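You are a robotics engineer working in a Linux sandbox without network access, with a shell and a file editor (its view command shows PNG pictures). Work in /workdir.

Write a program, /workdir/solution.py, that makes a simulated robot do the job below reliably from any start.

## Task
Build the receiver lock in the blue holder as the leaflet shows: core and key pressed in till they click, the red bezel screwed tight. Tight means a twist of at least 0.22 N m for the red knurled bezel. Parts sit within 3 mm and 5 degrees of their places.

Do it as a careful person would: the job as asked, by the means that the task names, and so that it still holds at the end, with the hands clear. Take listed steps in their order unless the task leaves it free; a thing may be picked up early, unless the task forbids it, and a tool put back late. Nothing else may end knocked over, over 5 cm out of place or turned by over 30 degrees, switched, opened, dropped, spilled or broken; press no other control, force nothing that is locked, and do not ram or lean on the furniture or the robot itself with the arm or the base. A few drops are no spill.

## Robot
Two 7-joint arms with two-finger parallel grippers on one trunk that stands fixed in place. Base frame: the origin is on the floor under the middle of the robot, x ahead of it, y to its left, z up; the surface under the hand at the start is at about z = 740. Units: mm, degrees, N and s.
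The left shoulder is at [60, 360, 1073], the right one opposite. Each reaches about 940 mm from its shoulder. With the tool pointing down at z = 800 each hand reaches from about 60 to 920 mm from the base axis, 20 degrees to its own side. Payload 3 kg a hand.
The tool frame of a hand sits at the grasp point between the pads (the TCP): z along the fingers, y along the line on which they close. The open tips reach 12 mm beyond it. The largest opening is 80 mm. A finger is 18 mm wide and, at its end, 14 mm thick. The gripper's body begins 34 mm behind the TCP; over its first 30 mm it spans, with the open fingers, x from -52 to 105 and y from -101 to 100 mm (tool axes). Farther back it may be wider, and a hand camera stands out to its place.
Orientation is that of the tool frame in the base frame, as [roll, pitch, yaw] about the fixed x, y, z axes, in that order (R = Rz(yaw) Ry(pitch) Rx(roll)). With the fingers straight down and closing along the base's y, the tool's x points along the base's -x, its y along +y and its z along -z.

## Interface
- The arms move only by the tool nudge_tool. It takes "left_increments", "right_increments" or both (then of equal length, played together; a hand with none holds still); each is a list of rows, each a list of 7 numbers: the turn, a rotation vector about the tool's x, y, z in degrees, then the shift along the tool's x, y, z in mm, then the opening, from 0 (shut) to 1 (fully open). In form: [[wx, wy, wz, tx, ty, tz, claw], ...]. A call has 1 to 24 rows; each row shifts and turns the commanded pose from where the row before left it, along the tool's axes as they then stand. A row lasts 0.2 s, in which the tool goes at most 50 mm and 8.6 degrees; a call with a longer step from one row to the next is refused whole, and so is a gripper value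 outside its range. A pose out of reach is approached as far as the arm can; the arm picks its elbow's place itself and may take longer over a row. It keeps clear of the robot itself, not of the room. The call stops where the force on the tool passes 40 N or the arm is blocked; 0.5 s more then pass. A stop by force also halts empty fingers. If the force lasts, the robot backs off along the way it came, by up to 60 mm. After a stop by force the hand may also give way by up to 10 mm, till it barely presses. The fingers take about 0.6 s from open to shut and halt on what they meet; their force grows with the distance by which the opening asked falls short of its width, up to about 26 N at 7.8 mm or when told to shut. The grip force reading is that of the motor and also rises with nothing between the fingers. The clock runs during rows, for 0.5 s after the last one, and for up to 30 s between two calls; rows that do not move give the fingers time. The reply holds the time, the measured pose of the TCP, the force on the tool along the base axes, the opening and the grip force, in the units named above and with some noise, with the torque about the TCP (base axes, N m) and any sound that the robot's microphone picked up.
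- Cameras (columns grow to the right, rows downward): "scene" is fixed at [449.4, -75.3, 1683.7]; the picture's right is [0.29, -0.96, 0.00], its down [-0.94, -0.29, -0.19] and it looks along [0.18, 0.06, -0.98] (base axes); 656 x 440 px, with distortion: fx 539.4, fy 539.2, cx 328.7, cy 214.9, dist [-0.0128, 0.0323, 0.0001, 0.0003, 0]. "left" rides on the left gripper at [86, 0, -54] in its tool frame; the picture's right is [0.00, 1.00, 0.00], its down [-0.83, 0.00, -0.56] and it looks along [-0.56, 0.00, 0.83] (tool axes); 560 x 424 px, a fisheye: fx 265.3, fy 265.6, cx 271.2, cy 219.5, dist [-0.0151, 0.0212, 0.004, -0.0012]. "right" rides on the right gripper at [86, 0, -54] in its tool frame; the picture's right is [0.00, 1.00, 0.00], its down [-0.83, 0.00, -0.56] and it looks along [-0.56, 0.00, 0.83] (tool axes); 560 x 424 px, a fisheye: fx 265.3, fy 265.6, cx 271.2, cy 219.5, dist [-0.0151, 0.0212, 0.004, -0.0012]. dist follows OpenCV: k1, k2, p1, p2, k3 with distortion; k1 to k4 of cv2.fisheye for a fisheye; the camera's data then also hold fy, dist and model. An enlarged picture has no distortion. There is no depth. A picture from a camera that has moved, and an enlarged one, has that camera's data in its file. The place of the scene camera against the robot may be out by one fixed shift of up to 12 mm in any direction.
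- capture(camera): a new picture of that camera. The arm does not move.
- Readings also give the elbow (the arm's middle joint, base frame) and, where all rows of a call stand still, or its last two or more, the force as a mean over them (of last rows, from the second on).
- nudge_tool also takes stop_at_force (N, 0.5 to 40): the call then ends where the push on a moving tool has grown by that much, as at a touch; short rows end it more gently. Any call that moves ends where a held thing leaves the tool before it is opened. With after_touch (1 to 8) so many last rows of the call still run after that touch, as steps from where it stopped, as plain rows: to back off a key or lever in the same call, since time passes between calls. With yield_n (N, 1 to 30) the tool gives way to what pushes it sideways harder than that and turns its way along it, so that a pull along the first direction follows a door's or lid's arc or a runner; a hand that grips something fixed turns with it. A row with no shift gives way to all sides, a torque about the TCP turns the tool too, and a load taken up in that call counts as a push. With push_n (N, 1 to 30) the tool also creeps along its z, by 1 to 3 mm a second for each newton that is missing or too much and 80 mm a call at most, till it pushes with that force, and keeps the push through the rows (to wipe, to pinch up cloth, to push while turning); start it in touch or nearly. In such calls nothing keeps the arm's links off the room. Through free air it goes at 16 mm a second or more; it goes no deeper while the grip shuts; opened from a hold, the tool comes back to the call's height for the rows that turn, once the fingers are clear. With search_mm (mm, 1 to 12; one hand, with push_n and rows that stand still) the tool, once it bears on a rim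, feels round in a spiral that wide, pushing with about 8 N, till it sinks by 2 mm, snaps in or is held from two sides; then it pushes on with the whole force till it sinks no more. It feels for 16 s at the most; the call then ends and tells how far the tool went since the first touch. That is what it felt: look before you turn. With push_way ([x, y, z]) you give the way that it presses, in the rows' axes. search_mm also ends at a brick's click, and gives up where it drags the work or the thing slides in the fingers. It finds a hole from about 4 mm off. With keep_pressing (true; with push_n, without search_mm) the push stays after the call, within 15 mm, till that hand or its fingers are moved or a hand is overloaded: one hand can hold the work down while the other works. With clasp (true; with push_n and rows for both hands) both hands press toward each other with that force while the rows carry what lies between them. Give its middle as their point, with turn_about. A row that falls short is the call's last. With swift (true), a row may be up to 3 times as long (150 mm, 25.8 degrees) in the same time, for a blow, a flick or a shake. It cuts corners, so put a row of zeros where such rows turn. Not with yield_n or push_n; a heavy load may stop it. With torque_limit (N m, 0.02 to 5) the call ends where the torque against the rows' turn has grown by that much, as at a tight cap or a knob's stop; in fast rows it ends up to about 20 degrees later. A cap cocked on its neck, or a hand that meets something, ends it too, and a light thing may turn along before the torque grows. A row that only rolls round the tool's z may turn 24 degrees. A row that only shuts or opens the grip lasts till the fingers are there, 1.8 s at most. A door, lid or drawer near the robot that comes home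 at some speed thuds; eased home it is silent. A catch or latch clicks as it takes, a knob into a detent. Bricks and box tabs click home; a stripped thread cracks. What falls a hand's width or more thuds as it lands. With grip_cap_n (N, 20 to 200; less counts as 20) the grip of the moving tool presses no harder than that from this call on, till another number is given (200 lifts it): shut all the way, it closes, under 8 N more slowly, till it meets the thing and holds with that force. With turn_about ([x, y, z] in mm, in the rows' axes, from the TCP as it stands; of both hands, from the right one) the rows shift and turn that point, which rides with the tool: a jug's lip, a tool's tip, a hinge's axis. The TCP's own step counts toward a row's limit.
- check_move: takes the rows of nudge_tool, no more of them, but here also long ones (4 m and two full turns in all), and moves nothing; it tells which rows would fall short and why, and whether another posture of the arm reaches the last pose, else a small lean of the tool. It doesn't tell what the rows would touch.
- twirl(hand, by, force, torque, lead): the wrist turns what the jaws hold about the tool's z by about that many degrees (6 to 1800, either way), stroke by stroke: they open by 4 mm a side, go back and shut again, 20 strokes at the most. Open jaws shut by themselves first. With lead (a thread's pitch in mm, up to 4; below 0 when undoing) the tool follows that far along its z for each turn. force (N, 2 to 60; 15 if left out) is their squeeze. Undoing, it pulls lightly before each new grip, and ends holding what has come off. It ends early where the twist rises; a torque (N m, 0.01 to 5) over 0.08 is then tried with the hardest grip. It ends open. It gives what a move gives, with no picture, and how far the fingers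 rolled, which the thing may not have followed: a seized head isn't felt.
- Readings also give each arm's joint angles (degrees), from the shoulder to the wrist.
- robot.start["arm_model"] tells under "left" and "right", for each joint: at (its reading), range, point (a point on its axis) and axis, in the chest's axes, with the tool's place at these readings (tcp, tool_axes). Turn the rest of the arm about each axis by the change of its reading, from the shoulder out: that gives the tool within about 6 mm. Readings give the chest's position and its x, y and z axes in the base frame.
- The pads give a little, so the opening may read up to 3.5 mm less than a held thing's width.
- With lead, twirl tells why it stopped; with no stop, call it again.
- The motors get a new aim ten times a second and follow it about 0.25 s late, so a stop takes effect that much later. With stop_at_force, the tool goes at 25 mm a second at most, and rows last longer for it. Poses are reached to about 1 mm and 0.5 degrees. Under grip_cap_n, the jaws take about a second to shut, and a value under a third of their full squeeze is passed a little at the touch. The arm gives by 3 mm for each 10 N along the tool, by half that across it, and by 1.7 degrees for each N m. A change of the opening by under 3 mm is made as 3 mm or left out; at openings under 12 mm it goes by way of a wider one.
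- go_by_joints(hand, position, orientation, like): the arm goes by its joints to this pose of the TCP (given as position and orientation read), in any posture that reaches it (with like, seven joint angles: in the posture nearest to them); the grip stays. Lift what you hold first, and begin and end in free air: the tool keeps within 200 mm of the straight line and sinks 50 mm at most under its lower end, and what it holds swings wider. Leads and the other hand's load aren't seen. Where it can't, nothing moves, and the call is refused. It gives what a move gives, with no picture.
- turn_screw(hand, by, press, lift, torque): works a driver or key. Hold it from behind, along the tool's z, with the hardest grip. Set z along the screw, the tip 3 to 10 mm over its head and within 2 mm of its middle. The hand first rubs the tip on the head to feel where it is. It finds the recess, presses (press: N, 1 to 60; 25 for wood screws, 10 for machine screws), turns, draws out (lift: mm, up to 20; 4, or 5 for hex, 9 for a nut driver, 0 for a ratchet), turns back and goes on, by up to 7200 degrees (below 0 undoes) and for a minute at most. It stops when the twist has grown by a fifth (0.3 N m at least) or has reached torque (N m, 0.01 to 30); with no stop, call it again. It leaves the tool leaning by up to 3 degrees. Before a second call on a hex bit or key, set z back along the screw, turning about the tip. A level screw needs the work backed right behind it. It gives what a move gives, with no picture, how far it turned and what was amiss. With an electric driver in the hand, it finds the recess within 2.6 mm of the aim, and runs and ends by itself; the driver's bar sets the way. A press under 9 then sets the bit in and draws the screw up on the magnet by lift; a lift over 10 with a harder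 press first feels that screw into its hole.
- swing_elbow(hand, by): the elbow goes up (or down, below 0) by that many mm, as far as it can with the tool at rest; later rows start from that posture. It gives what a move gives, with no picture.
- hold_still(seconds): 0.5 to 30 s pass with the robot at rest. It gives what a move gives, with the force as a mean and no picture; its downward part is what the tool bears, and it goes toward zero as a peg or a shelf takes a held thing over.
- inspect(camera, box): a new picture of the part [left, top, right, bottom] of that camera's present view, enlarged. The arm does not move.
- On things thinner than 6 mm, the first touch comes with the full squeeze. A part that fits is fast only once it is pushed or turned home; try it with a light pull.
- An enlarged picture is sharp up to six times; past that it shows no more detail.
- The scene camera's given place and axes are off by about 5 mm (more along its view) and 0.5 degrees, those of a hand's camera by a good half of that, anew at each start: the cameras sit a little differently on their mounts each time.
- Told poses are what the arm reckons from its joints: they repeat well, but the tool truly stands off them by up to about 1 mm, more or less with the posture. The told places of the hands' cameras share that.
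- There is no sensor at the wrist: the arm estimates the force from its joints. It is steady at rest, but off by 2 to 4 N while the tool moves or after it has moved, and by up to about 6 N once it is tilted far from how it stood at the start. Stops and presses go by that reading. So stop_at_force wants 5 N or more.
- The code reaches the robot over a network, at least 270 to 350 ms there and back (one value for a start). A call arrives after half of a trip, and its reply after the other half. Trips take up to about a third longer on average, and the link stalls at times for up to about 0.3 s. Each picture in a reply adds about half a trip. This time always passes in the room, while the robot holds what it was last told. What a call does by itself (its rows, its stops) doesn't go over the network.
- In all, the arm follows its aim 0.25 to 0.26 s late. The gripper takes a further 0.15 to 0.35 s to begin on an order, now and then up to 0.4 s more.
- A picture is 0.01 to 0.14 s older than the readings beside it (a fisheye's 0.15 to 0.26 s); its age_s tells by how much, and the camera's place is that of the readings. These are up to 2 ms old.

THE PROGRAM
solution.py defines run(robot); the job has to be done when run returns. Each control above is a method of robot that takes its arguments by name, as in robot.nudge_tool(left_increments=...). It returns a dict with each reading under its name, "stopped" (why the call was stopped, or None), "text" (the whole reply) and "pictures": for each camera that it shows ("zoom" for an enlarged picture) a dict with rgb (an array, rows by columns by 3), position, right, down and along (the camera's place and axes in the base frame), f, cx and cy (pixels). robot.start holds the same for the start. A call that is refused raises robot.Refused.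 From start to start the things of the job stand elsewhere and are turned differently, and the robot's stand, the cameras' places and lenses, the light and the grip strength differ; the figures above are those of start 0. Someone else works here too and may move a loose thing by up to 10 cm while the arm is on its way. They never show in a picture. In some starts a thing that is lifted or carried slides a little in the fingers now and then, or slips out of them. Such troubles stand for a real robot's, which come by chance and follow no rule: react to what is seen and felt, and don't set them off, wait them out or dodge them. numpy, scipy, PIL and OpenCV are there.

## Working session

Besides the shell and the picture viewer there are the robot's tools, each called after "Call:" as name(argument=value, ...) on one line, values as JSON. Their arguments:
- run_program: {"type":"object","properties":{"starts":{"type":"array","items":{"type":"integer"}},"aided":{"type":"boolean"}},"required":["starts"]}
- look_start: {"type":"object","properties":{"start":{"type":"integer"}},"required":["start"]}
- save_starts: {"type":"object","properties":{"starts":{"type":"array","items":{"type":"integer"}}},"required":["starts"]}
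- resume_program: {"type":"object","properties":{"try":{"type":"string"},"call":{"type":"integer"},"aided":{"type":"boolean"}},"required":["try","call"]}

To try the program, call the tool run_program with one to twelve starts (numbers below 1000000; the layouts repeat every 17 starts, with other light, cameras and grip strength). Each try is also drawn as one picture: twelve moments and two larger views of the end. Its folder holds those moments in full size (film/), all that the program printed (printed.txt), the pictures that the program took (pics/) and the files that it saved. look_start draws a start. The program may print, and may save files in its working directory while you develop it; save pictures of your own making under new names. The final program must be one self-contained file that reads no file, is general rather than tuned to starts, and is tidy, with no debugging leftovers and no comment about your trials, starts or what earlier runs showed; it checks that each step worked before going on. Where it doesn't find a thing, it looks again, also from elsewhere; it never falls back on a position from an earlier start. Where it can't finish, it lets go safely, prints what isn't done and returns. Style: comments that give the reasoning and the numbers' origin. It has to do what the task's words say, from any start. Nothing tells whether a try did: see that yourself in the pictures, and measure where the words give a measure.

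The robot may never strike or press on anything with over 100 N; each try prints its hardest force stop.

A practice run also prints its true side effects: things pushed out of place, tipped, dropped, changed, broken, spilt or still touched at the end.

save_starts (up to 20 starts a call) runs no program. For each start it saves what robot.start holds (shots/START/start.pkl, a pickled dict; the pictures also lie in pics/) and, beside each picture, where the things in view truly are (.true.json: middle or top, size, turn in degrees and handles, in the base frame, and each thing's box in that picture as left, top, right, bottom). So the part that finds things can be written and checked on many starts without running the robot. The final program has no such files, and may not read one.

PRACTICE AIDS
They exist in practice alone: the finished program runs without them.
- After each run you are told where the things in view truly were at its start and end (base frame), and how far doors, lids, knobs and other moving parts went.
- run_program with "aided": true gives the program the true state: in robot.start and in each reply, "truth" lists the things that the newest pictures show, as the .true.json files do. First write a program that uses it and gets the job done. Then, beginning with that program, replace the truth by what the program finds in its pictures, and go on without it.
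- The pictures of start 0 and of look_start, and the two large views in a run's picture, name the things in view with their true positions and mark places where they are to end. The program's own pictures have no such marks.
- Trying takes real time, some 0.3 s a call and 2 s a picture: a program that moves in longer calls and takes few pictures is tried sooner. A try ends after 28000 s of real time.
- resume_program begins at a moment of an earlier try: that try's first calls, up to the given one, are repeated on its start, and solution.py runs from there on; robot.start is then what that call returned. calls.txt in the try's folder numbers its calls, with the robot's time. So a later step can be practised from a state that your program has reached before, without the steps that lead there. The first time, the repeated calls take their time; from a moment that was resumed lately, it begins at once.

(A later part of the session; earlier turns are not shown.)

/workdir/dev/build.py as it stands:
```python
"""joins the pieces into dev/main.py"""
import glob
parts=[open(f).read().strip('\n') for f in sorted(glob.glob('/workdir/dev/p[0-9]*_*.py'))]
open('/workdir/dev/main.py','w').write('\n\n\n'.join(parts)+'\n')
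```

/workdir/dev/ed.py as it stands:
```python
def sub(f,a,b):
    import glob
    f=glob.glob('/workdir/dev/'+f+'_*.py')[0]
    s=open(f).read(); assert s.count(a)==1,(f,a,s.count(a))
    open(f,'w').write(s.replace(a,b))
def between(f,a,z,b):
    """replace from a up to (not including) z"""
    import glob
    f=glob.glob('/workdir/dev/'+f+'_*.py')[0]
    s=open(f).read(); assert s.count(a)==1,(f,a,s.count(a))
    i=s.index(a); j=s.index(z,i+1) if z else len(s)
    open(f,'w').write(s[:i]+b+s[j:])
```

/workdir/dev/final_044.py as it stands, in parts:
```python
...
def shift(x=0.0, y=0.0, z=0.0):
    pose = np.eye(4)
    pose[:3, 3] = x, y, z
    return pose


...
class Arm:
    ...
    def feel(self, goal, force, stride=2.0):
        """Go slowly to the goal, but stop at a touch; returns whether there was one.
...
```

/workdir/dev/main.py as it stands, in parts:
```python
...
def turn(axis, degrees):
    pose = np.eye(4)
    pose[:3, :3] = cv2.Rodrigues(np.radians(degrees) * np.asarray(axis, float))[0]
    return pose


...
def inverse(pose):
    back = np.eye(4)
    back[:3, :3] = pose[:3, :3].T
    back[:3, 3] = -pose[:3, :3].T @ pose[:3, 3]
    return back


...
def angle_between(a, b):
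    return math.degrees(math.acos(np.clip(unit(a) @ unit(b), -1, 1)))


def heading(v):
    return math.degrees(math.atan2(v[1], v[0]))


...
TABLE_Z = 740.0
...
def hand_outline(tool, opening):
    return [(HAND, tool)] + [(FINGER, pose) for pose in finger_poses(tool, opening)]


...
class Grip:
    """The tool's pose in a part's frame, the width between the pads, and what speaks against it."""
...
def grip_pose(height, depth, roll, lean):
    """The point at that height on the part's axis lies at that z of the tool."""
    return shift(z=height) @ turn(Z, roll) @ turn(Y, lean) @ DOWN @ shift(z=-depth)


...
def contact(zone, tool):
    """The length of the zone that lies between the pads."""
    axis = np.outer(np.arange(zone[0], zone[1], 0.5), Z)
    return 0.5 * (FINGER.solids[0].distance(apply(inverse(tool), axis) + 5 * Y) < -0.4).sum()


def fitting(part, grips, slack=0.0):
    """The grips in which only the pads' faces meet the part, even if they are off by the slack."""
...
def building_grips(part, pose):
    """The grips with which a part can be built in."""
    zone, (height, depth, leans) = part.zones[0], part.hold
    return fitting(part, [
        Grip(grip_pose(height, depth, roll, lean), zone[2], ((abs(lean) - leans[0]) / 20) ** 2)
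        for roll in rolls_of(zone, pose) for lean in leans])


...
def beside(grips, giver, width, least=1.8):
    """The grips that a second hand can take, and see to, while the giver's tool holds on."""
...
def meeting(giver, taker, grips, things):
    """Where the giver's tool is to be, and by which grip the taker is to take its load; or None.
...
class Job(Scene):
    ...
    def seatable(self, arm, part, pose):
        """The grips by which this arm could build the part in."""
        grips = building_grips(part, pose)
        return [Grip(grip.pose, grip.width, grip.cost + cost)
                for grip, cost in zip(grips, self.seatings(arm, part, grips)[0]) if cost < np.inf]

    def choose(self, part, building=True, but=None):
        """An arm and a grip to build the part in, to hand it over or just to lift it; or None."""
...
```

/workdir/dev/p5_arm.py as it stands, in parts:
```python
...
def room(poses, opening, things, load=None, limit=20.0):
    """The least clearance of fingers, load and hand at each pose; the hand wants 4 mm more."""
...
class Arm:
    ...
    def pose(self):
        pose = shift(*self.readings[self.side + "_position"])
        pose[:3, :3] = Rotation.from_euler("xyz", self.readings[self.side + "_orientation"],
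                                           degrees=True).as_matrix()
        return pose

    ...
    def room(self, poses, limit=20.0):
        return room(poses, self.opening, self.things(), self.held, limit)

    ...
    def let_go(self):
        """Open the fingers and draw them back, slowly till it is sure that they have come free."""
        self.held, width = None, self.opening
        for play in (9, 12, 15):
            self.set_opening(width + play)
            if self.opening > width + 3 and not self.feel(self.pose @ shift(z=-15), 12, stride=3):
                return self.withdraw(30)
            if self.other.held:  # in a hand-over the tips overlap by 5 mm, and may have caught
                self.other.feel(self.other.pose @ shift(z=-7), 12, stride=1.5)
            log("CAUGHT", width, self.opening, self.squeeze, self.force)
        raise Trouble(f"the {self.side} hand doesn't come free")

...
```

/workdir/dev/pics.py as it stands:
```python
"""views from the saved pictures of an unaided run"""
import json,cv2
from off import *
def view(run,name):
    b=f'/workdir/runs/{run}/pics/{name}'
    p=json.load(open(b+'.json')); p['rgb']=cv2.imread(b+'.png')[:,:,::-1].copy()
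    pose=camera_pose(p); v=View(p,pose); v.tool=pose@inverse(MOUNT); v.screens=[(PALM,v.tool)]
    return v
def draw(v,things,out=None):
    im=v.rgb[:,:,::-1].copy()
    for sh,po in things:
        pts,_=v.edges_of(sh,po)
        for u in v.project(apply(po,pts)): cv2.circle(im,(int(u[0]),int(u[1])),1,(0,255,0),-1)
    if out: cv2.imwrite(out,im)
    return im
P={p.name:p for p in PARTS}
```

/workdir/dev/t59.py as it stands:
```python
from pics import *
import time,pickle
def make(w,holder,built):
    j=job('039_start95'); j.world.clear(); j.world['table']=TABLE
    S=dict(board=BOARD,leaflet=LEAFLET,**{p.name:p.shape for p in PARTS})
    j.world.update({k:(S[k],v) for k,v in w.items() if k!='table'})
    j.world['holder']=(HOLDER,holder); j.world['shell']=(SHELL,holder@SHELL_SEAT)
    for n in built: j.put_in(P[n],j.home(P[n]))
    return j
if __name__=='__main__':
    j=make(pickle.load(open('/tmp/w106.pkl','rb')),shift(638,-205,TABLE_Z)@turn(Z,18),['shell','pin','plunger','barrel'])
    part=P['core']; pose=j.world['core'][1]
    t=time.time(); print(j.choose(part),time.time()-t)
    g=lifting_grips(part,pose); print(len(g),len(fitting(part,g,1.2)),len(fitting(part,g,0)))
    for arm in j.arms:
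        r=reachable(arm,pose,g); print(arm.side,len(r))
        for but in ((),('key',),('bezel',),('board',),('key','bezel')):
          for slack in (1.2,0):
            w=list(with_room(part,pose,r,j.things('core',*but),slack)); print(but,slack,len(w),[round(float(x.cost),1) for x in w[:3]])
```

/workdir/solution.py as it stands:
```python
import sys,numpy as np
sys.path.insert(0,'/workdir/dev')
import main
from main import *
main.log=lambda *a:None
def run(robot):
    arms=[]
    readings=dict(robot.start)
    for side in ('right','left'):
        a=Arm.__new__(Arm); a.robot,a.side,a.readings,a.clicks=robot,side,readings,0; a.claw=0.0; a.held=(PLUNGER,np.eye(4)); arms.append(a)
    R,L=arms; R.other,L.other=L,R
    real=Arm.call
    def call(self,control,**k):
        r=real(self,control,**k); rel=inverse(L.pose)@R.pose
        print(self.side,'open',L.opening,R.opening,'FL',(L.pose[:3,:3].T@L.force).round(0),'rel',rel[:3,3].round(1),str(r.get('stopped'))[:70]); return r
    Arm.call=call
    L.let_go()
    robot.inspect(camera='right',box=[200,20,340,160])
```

Call:
resume_program(try="044_start121", call=142)

```text
start 121: the program ran to its end; ended at 326 s after 10 calls; force stops 0; side effects: shell plunger is still touched; picture: runs/047_start121/film.png
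truly, at the start (base frame, mm): blue lock holder middle [740.0, -118.0, 756.0], turned 90.0 degrees; chrome lock shell middle [624.0, 258.0, 779.0], turned 102.0 degrees; long steel pin middle [793.0, 262.0, 765.0], turned 2.0 degrees; dark plunger middle [854.0, 203.0, 750.0], turned 88.0 degrees; brass barrel middle [856.0, 287.0, 750.0], turned 3.0 degrees; rubber boot middle [662.0, 384.0, 759.0], turned 111.0 degrees; black faced core middle [630.0, 128.0, 754.0], turned -73.0 degrees; red knurled bezel middle [777.0, 380.0, 755.0], turned 125.0 degrees; orange key middle [651.0, 180.0, 775.0], turned -90.0 degrees; receiver parts board middle [715.0, 255.0, 752.0], turned -90.0 degrees; green t-shirt middle [663.0, -547.0, 781.0], its own corners (two of the hem, then the upper outer ends) [[794.0, -548.0, 743.0], [647.0, -571.0, 742.0], [759.0, -442.0, 741.0], [748.0, -614.0, 741.0]], the middle of its top edge [532.0, -521.0, 748.0], 13% lying open
truly, at the end (base frame, mm): blue lock holder middle [740.0, -118.0, 756.0], turned 90.0 degrees; chrome lock shell middle [740.0, -176.0, 790.0], turned 90.0 degrees; long steel pin middle [740.0, -123.0, 771.0], turned 0.0 degrees; dark plunger middle [545.0, -4.0, 857.0], turned -82.0 degrees; brass barrel middle [856.0, 287.0, 750.0], turned 3.0 degrees; rubber boot middle [662.0, 384.0, 759.0], turned 111.0 degrees; black faced core middle [630.0, 128.0, 754.0], turned -73.0 degrees; red knurled bezel middle [777.0, 380.0, 755.0], turned 125.0 degrees; receiver parts board middle [715.0, 255.0, 752.0], turned -90.0 degrees; receiver lock leaflet middle [968.0, 38.0, 873.0], turned -89.0 degrees
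left open 26.5 18.7 FL [ 1. -4.  3.] rel [-17.8   4.4   5.8] None
left open 27.5 18.7 FL [0. 0. 2.] rel [-17.8   5.1   5.5] stopped in row 4 (left hand): the force on the tool changed by as much
right open 27.5 18.7 FL [-7.  1.  2.] rel [-17.8   4.8   5.4] None
left open 30.6 18.7 FL [-1. -1. -0.] rel [-17.5   6.7   5.8] None
left open 30.3 18.7 FL [ 0. -2.  0.] rel [-18.7   6.8   5.9] stopped in row 6 (left hand): the force on the tool changed by as much
right open 30.3 18.7 FL [-7. -4.  2.] rel [-18.7   6.3   5.9] None
left open 33.3 18.4 FL [-2. -3.  1.] rel [-19.1   8.    6. ] None
left open 33.7 18.4 FL [1. 1. 0.] rel [-27.3   4.2  21.8] None
left open 33.7 18.4 FL [ 1.  1. -0.] rel [-27.1   4.1  52.3] None
```

```bash
cd /workdir/dev; python3 - <<'E'
from ed import *
sub('p5','''            if self.other.held:  # in a hand-over the tips overlap by 5 mm, and may have caught
                self.other.feel(self.other.pose @ shift(z=-7), 12, stride=1.5)
''','')
E
python3 build.py; cp final_044.py ../solution.py; sed -n '/^class Grip/,/^def beside/p' final_044.py; sed -n '/^PLUNGER/,/^CORE/p' final_044.py;  sed -n '/^def room/,/^class Arm/p' final_044.py
```

```text
class Grip:
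    """The tool's pose in a part's frame, the width between the pads, and what speaks against it."""

    def __init__(self, pose, width, cost=0.0, opening=None):
        self.pose, self.width, self.cost, self.opening = pose, width, cost, opening


def grip_pose(height, depth, roll, lean):
    """The point at that height on the part's axis lies at that z of the tool."""
    return shift(z=height) @ turn(Z, roll) @ turn(Y, lean) @ DOWN @ shift(z=-depth)


def rolls_of(zone, pose):
    """The ways the pads may close on a zone; on a round one, the first of them is level."""
    if zone[3] is None:
        return heading(pose[2, :3]) + np.arange(0, 360, 15)
    return zone[3], zone[3] + 180


def contact(zone, tool):
    """The length of the zone that lies between the pads."""
    axis = np.outer(np.arange(zone[0], zone[1], 0.5), Z)
    return 0.5 * (FINGER.solids[0].distance(apply(inverse(tool), axis) + 5 * Y) < -0.4).sum()


def fitting(part, grips, slack=0.0):
    """The grips in which only the pads' faces meet the part, even if they are off by the slack."""
    kept = []
    for width in {grip.width for grip in grips}:
        alike = [grip for grip in grips if grip.width == width]
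        poses = np.array([inverse(grip.pose) for grip in alike])
        slips = np.zeros(poses.shape)
        slips[:, ::2, 3] = slack * poses[:, ::2, 2]  # along the part's axis and the pads' faces
        gaps = np.min([clearance(poses + side * slips, part.shape.skin[::2],
                                 hand_outline(np.eye(4), width + 0.8), limit=1.0)
                       for side in (-1, 1)], axis=0)
        kept += [grip for grip, gap in zip(alike, gaps) if gap > 0.1]
    return kept


def building_grips(part, pose):
    """The grips with which a part can be built in."""
    zone, (height, depth, leans) = part.zones[0], part.hold
    return fitting(part, [
        Grip(grip_pose(height, depth, roll, lean), zone[2], ((abs(lean) - leans[0]) / 20) ** 2)
        for roll in rolls_of(zone, pose) for lean in leans])


def lifting_grips(part, pose):
    """The grips from above with which a part can be lifted as it lies."""
    up, grips = pose[2, :3], []
    depths = (3, 6, 9, 10, 11) if part.shape is KEY else (3, 6, 9)  # flat, it is only 6 mm high
    for zone in part.zones:
        heights = np.arange(zone[0] - 4, zone[1] + 5, max(1.25, (zone[1] - zone[0]) / 8))
        for roll in rolls_of(zone, pose):
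            steepest = math.degrees(math.atan2(up @ turn(Z, roll)[:3, 0], up[2]))
            for lean in steepest + np.array([0, -12, 12, -24, 24, -36, 36]):
                attitude = grip_pose(0, 0, roll, lean)
                slant = angle_between(-attitude[:3, 2], up)
                if slant > 40:
                    continue
                for height, depth in product(heights, depths):
                    tool = shift(z=height) @ attitude @ shift(z=-depth)
                    length = contact(zone, tool)
                    # A long line of contact near the part's middle keeps it from swinging.
                    cost = (max(0, 12 - length) / 5) ** 2 + (slant / 30) ** 2 \
                        + abs(height - part.shape.middle[2]) / 30 + 2 * abs(up @ tool[:3, 1]) \
                        + max(depth / 20, depth - 9)
                    if length >= 4:
                        grips.append(Grip(tool, zone[2], cost))
    return grips + last_grips(part, pose)


def last_grips(part, pose):
    """Grips that will do to get a small part out of a tight place."""
    if part.shape not in (PLUNGER, BARREL, CORE):
        return []
    up, length, width = pose[2, :3], part.shape.high[2], part.zones[0][2]
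    if up[2] > 0.9:  # by its top 2.8 mm: a barrel that sits on its lugs stands out by only 4
        return [Grip(grip_pose(length + 0.4, 9, roll, 0), width, 5) for roll in range(0, 360, 15)]
    # By its two ends, if its sides are hemmed in.
    return [Grip(grip_pose(length / 2, depth, heading(up) + lean, 90) @ turn(Z, roll), length,
                 4 + (lean / 30) ** 2 + depth / 20)
            for depth in (6, 9, 11) for lean in range(-30, 31, 10) for roll in (-90, 90)
            if abs(up[2]) < 0.5]


def reachable(arm, pose, grips):
    """The grips that this arm can take and lift from, with its strain added to their cost."""
    if not grips:
        return []
    # Grips of one attitude lie within a few cm of each other, so one of them stands for all.
    kinds = [grip.pose[:3, :3].round(3).tobytes() for grip in grips]
    tools = dict(zip(kinds, (pose @ grip.pose for grip in grips)))
    poses = np.array(list(tools.values()))
    strain = arm.strain(np.vstack([poses, poses @ shift(z=-60)]))[1].reshape(2, -1).max(axis=0)
    strain = dict(zip(tools, strain))
    return [Grip(grip.pose, grip.width, grip.cost + strain[kind])
            for grip, kind in zip(grips, kinds) if strain[kind] < np.inf]


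def with_room(part, pose, grips, things, slack, least=0.7):
    """Yields the grips that the open fingers can get to, about best first, with their opening."""
    grips = sorted(grips, key=lambda grip: grip.cost)
    for first in range(0, len(grips), 50):
        found = []
        for grip in fitting(part, grips[first:first + 50], slack):
            tool = pose @ grip.pose
            if room(tool, grip.width, things, limit=3)[0] < least:
                continue
            way = [tool @ shift(z=-back) for back in (0, 12, 30)]
            gap, margin = max((min(room(way, grip.width + 2 * margin, things, limit=3).min(),
                                   room(way, grip.width + 2 * margin, [(part.shape, pose)],
                                        limit=3).min() + 0.5), margin) for margin in (2.5, 5))
            if gap >= least:
                found.append(Grip(grip.pose, grip.width, grip.cost + 0.3 * (3 - gap) ** 2,
                                  grip.width + 2 * margin))
        yield from sorted(found, key=lambda grip: grip.cost)


def beside(grips, giver, width, least=1.8):
PLUNGER = Shape([Solid([
    (0, 0), (2.2, 0), (3.2, 1), (3.2, 5.3), (8.88, 5.3), (9.87, 6.3), (9.87, 18.7), (9.27, 19.3),
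    (0, 19.3)])], period=0)

BARREL = Shape([
    Solid([(6.53, 0), (8.88, 0), (9.9, 1), (9.9, 26), (7.35, 26), (6.53, 25.2)]),
    block(-1.85, 1.85, 9.6, 12.35, 22, 26), block(-1.85, 1.85, -12.35, -9.6, 22, 26),
    block(6.2, 9.9, -2, 2, 22.5, 26.1, cut=True), block(-9.9, -6.2, -2, 2, 22.5, 26.1, cut=True)],
    period=180)

CORE = Shape([
def room(poses, opening, things, load=None, limit=20.0):
    """The least clearance of fingers, load and hand at each pose; the hand wants 4 mm more."""
    tips = [apply(pose, FINGER.skin) for pose in finger_poses(np.eye(4), opening)]
    if load:
        tips.append(apply(load[1], load[0].skin[::4]))
    return np.minimum(clearance(poses, np.vstack(tips), things, limit),
                      clearance(poses, HAND.skin, things, limit + 4) - 4)


class Arm:
```

```bash
cd /workdir/dev; cat > t66.py <<'E'
from t59 import *
def gaps(grips,giver,width):
    things=hand_outline(giver,width)+hand_outline(giver,width+8)[1:]
    way=np.array([[g.pose@shift(z=-b) for b in (0,15,30,70)] for g in grips])
    return np.minimum(*(room(way,grips[0].width+m,things,limit=5) for m in (0,8))).reshape(-1,4).min(axis=1)
for name,w in (('plunger',19.7),('barrel',19.8)):
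    part=P[name]; pose=shift(600,0,750)@turn(Y,90)
    grips=building_grips(part,pose)
    rolls=[round(heading(g.pose[:3,1])) for g in grips]
    for lean0 in (90,):
      for depth in (3,6,9):
        for h in np.arange(part.zones[0][0]-4,15,max(1.25,(part.zones[0][1]-part.zones[0][0])/8)):
            g=grip_pose(h,depth,0,lean0)
            a,b=gaps(grips,g,w),gaps(grips,g,w-1.5)
            print(name,'depth',depth,'h %.1f contact %.1f'%(h,contact(part.zones[0],g)),'best gap %.1f n>1.8 %d | narrower %.1f n %d'%(a.max(),(a>1.8).sum(),b.max(),(b>1.8).sum()), np.round(np.sort(a)[::-1][:10:2],1))
E
python3 t66.py
```

```text
plunger depth 3 h 2.3 contact 4.5 best gap -0.2 n>1.8 0 | narrower -0.2 n 0 [-0.2 -0.2 -1.3 -7.  -8.5]
plunger depth 3 h 3.8 contact 6.0 best gap -0.3 n>1.8 0 | narrower -0.7 n 0 [-0.3 -0.4 -1.3 -7.  -8.5]
plunger depth 3 h 5.4 contact 7.5 best gap -1.7 n>1.8 0 | narrower -1.9 n 0 [-1.7 -1.7 -2.6 -7.  -8.5]
plunger depth 3 h 6.9 contact 9.0 best gap -2.7 n>1.8 0 | narrower -2.7 n 0 [-2.7 -2.8 -3.3 -7.  -8.5]
plunger depth 3 h 8.5 contact 10.5 best gap -3.5 n>1.8 0 | narrower -3.8 n 0 [-3.5 -3.5 -4.8 -7.  -8.5]
plunger depth 3 h 10.0 contact 12.0 best gap -4.6 n>1.8 0 | narrower -4.9 n 0 [-4.6 -4.6 -5.7 -7.  -8.5]
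plunger depth 3 h 11.6 contact 12.5 best gap -4.8 n>1.8 0 | narrower -5.0 n 0 [-4.8 -4.9 -6.5 -7.  -8.5]
plunger depth 3 h 13.1 contact 12.5 best gap -5.1 n>1.8 0 | narrower -5.5 n 0 [-5.1 -5.1 -7.  -7.1 -8.5]
plunger depth 3 h 14.7 contact 12.0 best gap -5.6 n>1.8 0 | narrower -6.0 n 0 [-5.6 -5.6 -7.  -7.1 -8.5]
plunger depth 6 h 2.3 contact 4.5 best gap 0.5 n>1.8 0 | narrower 0.5 n 0 [ 0.5  0.5  0.5 -4.  -5.5]
plunger depth 6 h 3.8 contact 6.0 best gap -1.0 n>1.8 0 | narrower -1.0 n 0 [-1.  -1.  -1.1 -4.  -5.5]
plunger depth 6 h 5.4 contact 7.5 best gap -1.9 n>1.8 0 | narrower -2.2 n 0 [-1.9 -1.9 -2.2 -4.  -5.5]
plunger depth 6 h 6.9 contact 9.0 best gap -3.2 n>1.8 0 | narrower -3.2 n 0 [-3.2 -3.2 -3.3 -4.  -5.5]
plunger depth 6 h 8.5 contact 10.5 best gap -4.1 n>1.8 0 | narrower -4.1 n 0 [-4.1 -4.1 -4.8 -4.8 -5.5]
plunger depth 6 h 10.0 contact 12.0 best gap -5.1 n>1.8 0 | narrower -5.3 n 0 [-5.1 -5.1 -6.3 -6.4 -6.4]
plunger depth 6 h 11.6 contact 12.5 best gap -6.3 n>1.8 0 | narrower -6.4 n 0 [-6.3 -6.3 -6.9 -6.9 -6.9]
plunger depth 6 h 13.1 contact 12.5 best gap -6.4 n>1.8 0 | narrower -6.4 n 0 [-6.4 -6.4 -6.9 -7.1 -7.1]
plunger depth 6 h 14.7 contact 12.0 best gap -6.7 n>1.8 0 | narrower -6.7 n 0 [-6.7 -6.7 -6.7 -7.1 -7.1]
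plunger depth 9 h 2.3 contact 4.0 best gap 0.5 n>1.8 0 | narrower 0.5 n 0 [ 0.5  0.5  0.5 -1.  -2.5]
plunger depth 9 h 3.8 contact 5.5 best gap -1.0 n>1.8 0 | narrower -1.0 n 0 [-1.  -1.  -1.1 -1.1 -2.5]
plunger depth 9 h 5.4 contact 7.0 best gap -1.7 n>1.8 0 | narrower -1.7 n 0 [-1.7 -1.8 -1.8 -2.2 -2.5]
plunger depth 9 h 6.9 contact 8.5 best gap -3.2 n>1.8 0 | narrower -3.2 n 0 [-3.2 -3.2 -3.3 -3.3 -3.3]
plunger depth 9 h 8.5 contact 10.0 best gap -4.8 n>1.8 0 | narrower -4.8 n 0 [-4.8 -4.8 -4.8 -4.8 -4.8]
plunger depth 9 h 10.0 contact 11.5 best gap -5.6 n>1.8 0 | narrower -5.6 n 0 [-5.6 -5.7 -6.3 -6.3 -6.4]
plunger depth 9 h 11.6 contact 12.5 best gap -6.5 n>1.8 0 | narrower -6.7 n 0 [-6.5 -6.5 -6.9 -6.9 -6.9]
plunger depth 9 h 13.1 contact 12.5 best gap -6.9 n>1.8 0 | narrower -6.7 n 0 [-6.9 -6.9 -6.9 -7.  -7.1]
plunger depth 9 h 14.7 contact 11.5 best gap -6.8 n>1.8 0 | narrower -6.3 n 0 [-6.8 -6.9 -6.9 -6.9 -7.1]
barrel depth 3 h -3.0 contact 4.5 best gap -0.2 n>1.8 0 | narrower -0.2 n 0 [ -0.2  -0.2  -8.9  -8.9 -17.8]
barrel depth 3 h 0.1 contact 7.5 best gap -0.2 n>1.8 0 | narrower -0.2 n 0 [ -0.2  -0.2  -8.9  -8.9 -18.7]
barrel depth 3 h 3.2 contact 10.5 best gap -0.2 n>1.8 0 | narrower -0.2 n 0 [ -0.2  -0.2  -8.9  -8.9 -17. ]
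barrel depth 3 h 6.4 contact 14.0 best gap -0.2 n>1.8 0 | narrower -0.2 n 0 [ -0.2  -0.2  -8.9  -8.9 -13.8]
barrel depth 3 h 9.5 contact 16.5 best gap -0.2 n>1.8 0 | narrower -0.2 n 0 [ -0.2  -0.2  -8.9  -8.9 -11.8]
barrel depth 3 h 12.6 contact 16.5 best gap -2.2 n>1.8 0 | narrower -2.2 n 0 [ -2.2  -2.2  -8.9  -8.9 -11.8]
barrel depth 6 h -3.0 contact 4.5 best gap 2.7 n>1.8 4 | narrower 2.7 n 4 [  2.7   2.7  -8.9  -8.9 -17.8]
barrel depth 6 h 0.1 contact 7.5 best gap 2.7 n>1.8 4 | narrower 2.7 n 4 [  2.7   2.7  -8.9  -8.9 -18.7]
barrel depth 6 h 3.2 contact 10.5 best gap 2.7 n>1.8 4 | narrower 2.7 n 4 [  2.7   2.7  -8.9  -8.9 -17. ]
barrel depth 6 h 6.4 contact 14.0 best gap 2.7 n>1.8 4 | narrower 2.7 n 4 [  2.7   2.7  -8.9  -8.9 -13.8]
barrel depth 6 h 9.5 contact 16.5 best gap 0.0 n>1.8 0 | narrower 0.0 n 0 [  0.   -0.   -8.9  -8.9 -11.8]
barrel depth 6 h 12.6 contact 16.5 best gap -2.4 n>1.8 0 | narrower -2.4 n 0 [ -2.4  -2.4  -8.9  -8.9 -11.8]
barrel depth 9 h -3.0 contact 4.0 best gap 5.0 n>1.8 4 | narrower 5.0 n 4 [  5.    5.   -8.2  -8.2 -17.8]
barrel depth 9 h 0.1 contact 7.0 best gap 5.0 n>1.8 4 | narrower 5.0 n 4 [  5.    5.   -8.2  -8.2 -18.4]
barrel depth 9 h 3.2 contact 10.0 best gap 5.0 n>1.8 4 | narrower 5.0 n 4 [  5.    5.   -8.2  -8.2 -17. ]
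barrel depth 9 h 6.4 contact 13.0 best gap 3.1 n>1.8 4 | narrower 3.1 n 4 [  3.1   3.1  -8.2  -8.2 -13.8]
barrel depth 9 h 9.5 contact 15.5 best gap 0.0 n>1.8 0 | narrower 0.0 n 0 [  0.   -0.   -8.2  -8.2 -11.8]
barrel depth 9 h 12.6 contact 15.0 best gap -2.2 n>1.8 0 | narrower -2.4 n 0 [ -2.2  -2.2  -8.2  -8.2 -11.8]
```

```bash
cd /workdir/dev; cat > t66.py <<'E'
from t59 import *
def gaps(grips,giver,width):
    things=hand_outline(giver,width)+hand_outline(giver,width+8)[1:]
    way=np.array([[g.pose@shift(z=-b) for b in (0,15,30,70)] for g in grips])
    return np.minimum(*(room(way,grips[0].width+m,things,limit=5) for m in (0,8))).reshape(-1,4).min(axis=1)
for name,w,hs in (('plunger',19.7,(2.3,3.85,5.4,6.95)),('barrel',19.8,(3.2,6.4,9.5,12.6))):
    part=P[name]; pose=shift(600,0,750)@turn(Y,90)
    grips=building_grips(part,pose); grips=[g for g in grips if abs(g.pose[0,1])>0.8]
    print(name,hs)
    for lean in (-114,-102,-90,-78,-66,66,78,102,114):
      for depth in (3,6,9):
        out=''
        for h in hs:
            g=grip_pose(h,depth,0,lean)
            if contact(part.zones[0],g)<4 or not fitting(part,[Grip(g,w)],1.2): out+='     -    '; continue
            a,b=gaps(grips,g,w),gaps(grips,g,w-1.5); out+=' %4.1f/%4.1f'%(a.max(),b.max())
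        if any(float(x)>1.3 for x in out.replace('/',' ').replace(' - ',' ').split()): print(lean,depth,out)
E
python3 t66.py
```

```text
plunger (2.3, 3.85, 5.4, 6.95)
-114 3   5.0/ 5.0  4.7/ 4.4  4.0/ 3.5  3.1/ 2.5
-114 6   5.0/ 5.0  5.0/ 4.8  4.0/ 3.5  3.1/ 2.5
-114 9      -         -      4.0/ 3.5  3.1/ 2.5
-102 3   5.0/ 5.0  4.1/ 3.6  3.1/ 2.5  2.6/ 1.9
-102 6   5.0/ 5.0  4.1/ 3.6  3.1/ 2.5  2.6/ 1.9
-102 9      -      4.1/ 3.6  3.1/ 2.5  2.6/ 1.9
114 3   1.7/ 1.7  0.6/ 0.6 -0.6/-0.6 -1.3/-1.7
114 6   3.5/ 3.3  2.1/ 1.9  0.7/ 0.7 -0.4/-0.7
barrel (3.2, 6.4, 9.5, 12.6)
-114 3   5.0/ 5.0  5.0/ 5.0  5.0/ 5.0     -    
-114 6   5.0/ 5.0  5.0/ 5.0  5.0/ 5.0     -    
-114 9   5.0/ 5.0  5.0/ 5.0  5.0/ 5.0  3.7/ 3.2
-102 3   5.0/ 5.0  5.0/ 5.0  4.9/ 4.6     -    
-102 6   5.0/ 5.0  5.0/ 5.0  4.9/ 4.6     -    
-102 9   5.0/ 5.0  5.0/ 5.0  4.9/ 4.6  2.9/ 2.2
-90 3   5.0/ 5.0  1.8/ 1.8 -1.3/-1.3     -    
-90 6   5.0/ 5.0  1.8/ 1.8 -1.3/-1.3     -    
-90 9   5.0/ 5.0  1.8/ 1.8 -1.3/-1.3     -    
114 3   3.7/ 3.7  3.7/ 3.7  1.4/ 1.4     -    
114 6   4.2/ 4.2  3.8/ 3.8  3.1/ 2.8     -    
114 9   5.0/ 5.0  4.9/ 4.9  3.1/ 2.8  0.3/ 0.2
```

```bash
cd /workdir/dev; python3 - <<'E'
from ed import *
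sub('p6','''        return []
    things = hand_outline(giver, width)''','''        return []
    if 17 < grips[0].width < 22:  # that is a pad's length, so the giver's could get clamped too
        least *= 1.55
    things = hand_outline(giver, width)''')
E
python3 build.py; cat > t67.py <<'E'
from t59 import *
import time
rng=np.random.default_rng(int(sys.argv[1]))
for name in ('plunger','barrel'):
  part=P[name]
  for k in range(9):
    j=make(dict(leaflet=shift(930,-40,740)@turn(Z,-90)),shift(650,-170,TABLE_Z)@turn(Z,rng.uniform(0,360)),['shell','pin'])
    x,y=rng.uniform(560,800),rng.uniform(-40,380)
    pose=shift(x,y,749.9)@turn(Z,rng.uniform(0,360))@turn(Y,90)@shift(z=-12) if k<7 else shift(x,y,740+part.shape.high[2])@turn(X,180)
    j.world[name]=(part.shape,pose); t=time.time()
    arm,g=j.choose(part); held=inverse(g.pose)
    gs=j.seatable(arm.other,part,turn(X,90)@held)
    ok=[len(beside(gs,shift(z=dz)@g.pose,g.width,least=1.3)) for dz in (0,0.7,1.5)]
    arm.held=(part.shape,held); del j.world[name]
    b=beside(gs,g.pose,g.width,least=1.3); plan=b and meeting(arm,arm.other,b,j.things())
    print(name,k,arm.side,'cost %.1f contact %.1f lean %.0f'%(g.cost,contact(part.zones[0],g.pose),angle_between(-g.pose[:3,2],Z)),ok,bool(plan),'%.0fs'%(time.time()-t),flush=True)
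E
export OMP_NUM_THREADS=1 OPENBLAS_NUM_THREADS=1; (python3 t67.py 0 > /tmp/a0 2>&1 & python3 t67.py 1 > /tmp/a1 2>&1; wait); paste /tmp/a0 /tmp/a1
```

```text
plunger 0 right cost 1.4 contact 7.5 lean 102 [2, 2, 2] True 21s	plunger 0 left cost 1.4 contact 9.0 lean 114 [2, 2, 2] True 4s
plunger 1 left cost 1.4 contact 7.5 lean 102 [2, 2, 2] True 9s	plunger 1 left cost 1.7 contact 9.0 lean 114 [2, 2, 2] True 16s
plunger 2 left cost 1.4 contact 7.5 lean 102 [2, 2, 2] True 11s	plunger 2 left cost 1.4 contact 7.5 lean 102 [2, 2, 2] True 13s
plunger 3 right cost 1.4 contact 9.0 lean 114 [2, 2, 2] True 18s	plunger 3 left cost 0.3 contact 12.0 lean 90 [0, 0, 0] False 26s
plunger 4 left cost 1.4 contact 7.5 lean 102 [2, 2, 2] True 26s	plunger 4 right cost 1.4 contact 7.5 lean 102 [2, 2, 2] True 30s
plunger 5 left cost 1.4 contact 7.5 lean 102 [2, 2, 2] True 31s	plunger 5 right cost 1.4 contact 7.5 lean 102 [2, 2, 2] True 21s
plunger 6 left cost 1.4 contact 7.5 lean 102 [2, 2, 2] True 14s	plunger 6 left cost 2.1 contact 7.5 lean 102 [2, 2, 2] True 19s
plunger 7 left cost 0.8 contact 11.5 lean 180 [2, 2, 2] True 1s	plunger 7 left cost 0.8 contact 11.5 lean 180 [2, 2, 2] True 1s
plunger 8 left cost 0.8 contact 11.5 lean 180 [2, 2, 2] True 1s	plunger 8 left cost 0.8 contact 11.5 lean 180 [2, 2, 2] True 1s
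barrel 0 left cost 0.5 contact 14.0 lean 90 [4, 4, 0] True 1s	barrel 0 right cost 0.8 contact 13.0 lean 90 [4, 4, 0] True 4s
barrel 1 left cost 0.7 contact 13.0 lean 90 [4, 4, 0] True 1s	barrel 1 left cost 0.5 contact 14.0 lean 90 [4, 4, 0] True 1s
barrel 2 left cost 0.5 contact 14.0 lean 90 [4, 4, 0] True 1s	barrel 2 left cost 0.5 contact 14.0 lean 90 [4, 4, 0] True 1s
barrel 3 left cost 0.5 contact 14.0 lean 90 [4, 4, 0] True 1s	barrel 3 left cost 0.5 contact 14.0 lean 90 [4, 4, 0] True 1s
barrel 4 left cost 0.5 contact 14.0 lean 90 [4, 4, 0] True 1s	barrel 4 left cost 0.5 contact 14.0 lean 90 [4, 4, 0] True 1s
barrel 5 left cost 0.5 contact 14.0 lean 90 [4, 4, 0] True 1s	barrel 5 left cost 0.5 contact 14.0 lean 90 [4, 4, 0] True 1s
barrel 6 left cost 0.5 contact 14.0 lean 90 [4, 4, 0] True 1s	barrel 6 left cost 0.5 contact 14.0 lean 90 [4, 4, 0] True 1s
barrel 7 left cost 0.2 contact 17.5 lean 180 [2, 2, 2] True 1s	barrel 7 left cost 0.2 contact 17.5 lean 180 [2, 2, 2] True 1s
barrel 8 left cost 0.2 contact 17.5 lean 180 [2, 2, 2] True 1s	barrel 8 left cost 0.2 contact 17.5 lean 180 [2, 2, 2] True 1s
```

```bash
cd /workdir/dev; python3 build.py; python3 strip.py /tmp/cand.py; python3 -m py_compile /tmp/cand.py && echo ok; wc -l /tmp/cand.py final_044.py; diff final_044.py /tmp/cand.py
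```

```text
2453 lines; long: []
ok
  2453 /tmp/cand.py
  2435 final_044.py
  4888 total
424c424,429
< LEAFLET = Shape([Solid([(-96.5, 0), (96.5, 0), (38, 265)], (-210, 210), ALONG_X)], spacing=6)
---
> LEAFLET = Shape([Solid([(-96.5, 0), (96.5, 0), (52, 265), (-96.5, 6)], (-210, 210), ALONG_X)],
>                 spacing=6)
> # What shows clearly of it: the borders of the sheet, which rises at 60 degrees, and its dark panel.
> SHEET = Lines([apply(shift(0, -96.5, 6) @ turn(X, 60), [(*corners[k - 1], 0), (*corners[k], 0)])
>                for corners in (rectangle(-210, 210, 0, 299), rectangle(58.5, 196, 16, 76))
>                for k in range(4)], spacing=4)
873,874c878,882
< def find_fixture(shape, views, screens=(), load=()):
<     """The best fit of the holder with its load, the board or the leaflet to pictures from above."""
---
> def find_fixture(shape, views, last=None, screens=(), load=()):
>     """The best fit of the holder with its load, the board or the leaflet to pictures from above.
> 
>     Where it was last seen, as (shape, pose), is always among the places tried.
>     """
876,878c884,889
<     height, yaws, turns = 12, range(0, 180, 3), (0, 180)
<     if shape is LEAFLET:  # it faces the robot, and only its foot lies on the table
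<         height, yaws, turns = 0, range(-136, -43, 2), (0,)
---
>     height, yaws, variants = 12, range(0, 180, 3), [turn(Z, 0), turn(Z, 180)]
>     coarse = fine = Group([(shape, np.eye(4)), *load])
>     if shape is HOLDER:
>         coarse = Group([*fine.members, (PLATE, np.eye(4))])
>     if shape is LEAFLET:  # it faces the robot, and only its foot lies near the table
>         height, yaws, variants = 6, range(-136, -43, 2), [shift(x) for x in (-30, 0, 30)]
880,881c891
<     fine = Group([(shape, np.eye(4)), *load])
<     coarse = Group([*fine.members, (PLATE, np.eye(4))]) if shape is HOLDER else fine
---
>         coarse = fine = SHEET
884c894
<     fits = [fit_shape(coarse, pose @ turn(Z, angle), wide, reach=14, finest=2.5, **level)
---
>     fits = [fit_shape(coarse, pose @ variant, wide, reach=14, finest=2.5, **level)
886,889c896,900
<             for angle in turns]
<     fits.sort(key=lambda fit: -fit.score)
<     return max((fit_shape(fine, fit.pose, views, reach=6, finest=0.8, **level) for fit in fits[:4]),
<                key=lambda fit: fit.score)
---
>             for variant in variants]
>     poses = [fit.pose for fit in sorted(fits, key=lambda fit: -fit.score)[:4]]
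>     if last and last[0] is shape:
>         poses.append(shift(*last[1][:2, 3], TABLE_Z) @ turn(Z, heading(last[1][:3, 0])))
>     return best_fit(fine, poses, views, 6, finest=0.8, **level)
1592a1604,1605
>     if 17 < grips[0].width < 22:  # that is a pad's length, so the giver's could get clamped too
>         least *= 1.55
1809,1810c1822,1823
<         leaflet = find_fixture(LEAFLET, views)
<         if leaflet.share > 0.18:
---
>         leaflet = find_fixture(LEAFLET, views, self.world["leaflet"])
>         if leaflet.share > 0.45:  # in its true place it has 0.65 to 0.9
1812c1825
<         board = find_fixture(BOARD, views, [self.world["leaflet"]])
---
>         board = find_fixture(BOARD, views, self.world.get("board"), [self.world["leaflet"]])
1818c1831,1832
<         holder = find_fixture(HOLDER, views, [self.world["leaflet"]], self.load("holder"))
---
>         holder = find_fixture(HOLDER, views, self.world.get("holder"), [self.world["leaflet"]],
>                               self.load("holder"))
1849c1863
<         arm = self.arms[int(middle[1] > 0)]
---
>         arm, distance = self.arms[int(middle[1] > 0)], 150 + part.shape.radius
1850a1865,1867
>         if not arm.viewpoints(middle, distance):  # more likely, something else was taken for it
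>             self.mistakes.append((part.name, middle))
>             raise Moved(f"the {part.name} seems to lie out of reach")
1856c1873
<             arm.face(middle, 150 + part.shape.radius, sight)
---
>             arm.face(middle, distance, sight)
2406c2423,2424
<                 self.stale |= isinstance(trouble, Moved)
---
>                 # Troubles that keep coming may stem from a wrong idea of where things are.
>                 self.stale |= isinstance(trouble, Moved) or (limit - self.troubles) % 5 == 1
```

```bash
cd /workdir; ls runs | tail -15
```

```text
044_start123
044_start124
044_start125
045_start126
045_start127
045_start128
045_start129
045_start130
045_start131
045_start132
045_start133
045_start134
045_start135
046_start121
047_start121
```

```bash
cd /workdir; cp /tmp/cand.py solution.py; cp /tmp/cand.py dev/final_048.py; grep -nE "\b(log|shot|dump)\(|open\(|pickle|truth" solution.py | head; python3 -m pyflakes solution.py 2>/dev/null | head
```

```text
684:    rounds = max(1, math.ceil(math.log(reach / finest) / math.log(1.5)) + 1)
998:        red, green, blue = np.log(colour / view.grey + 0.01)
```

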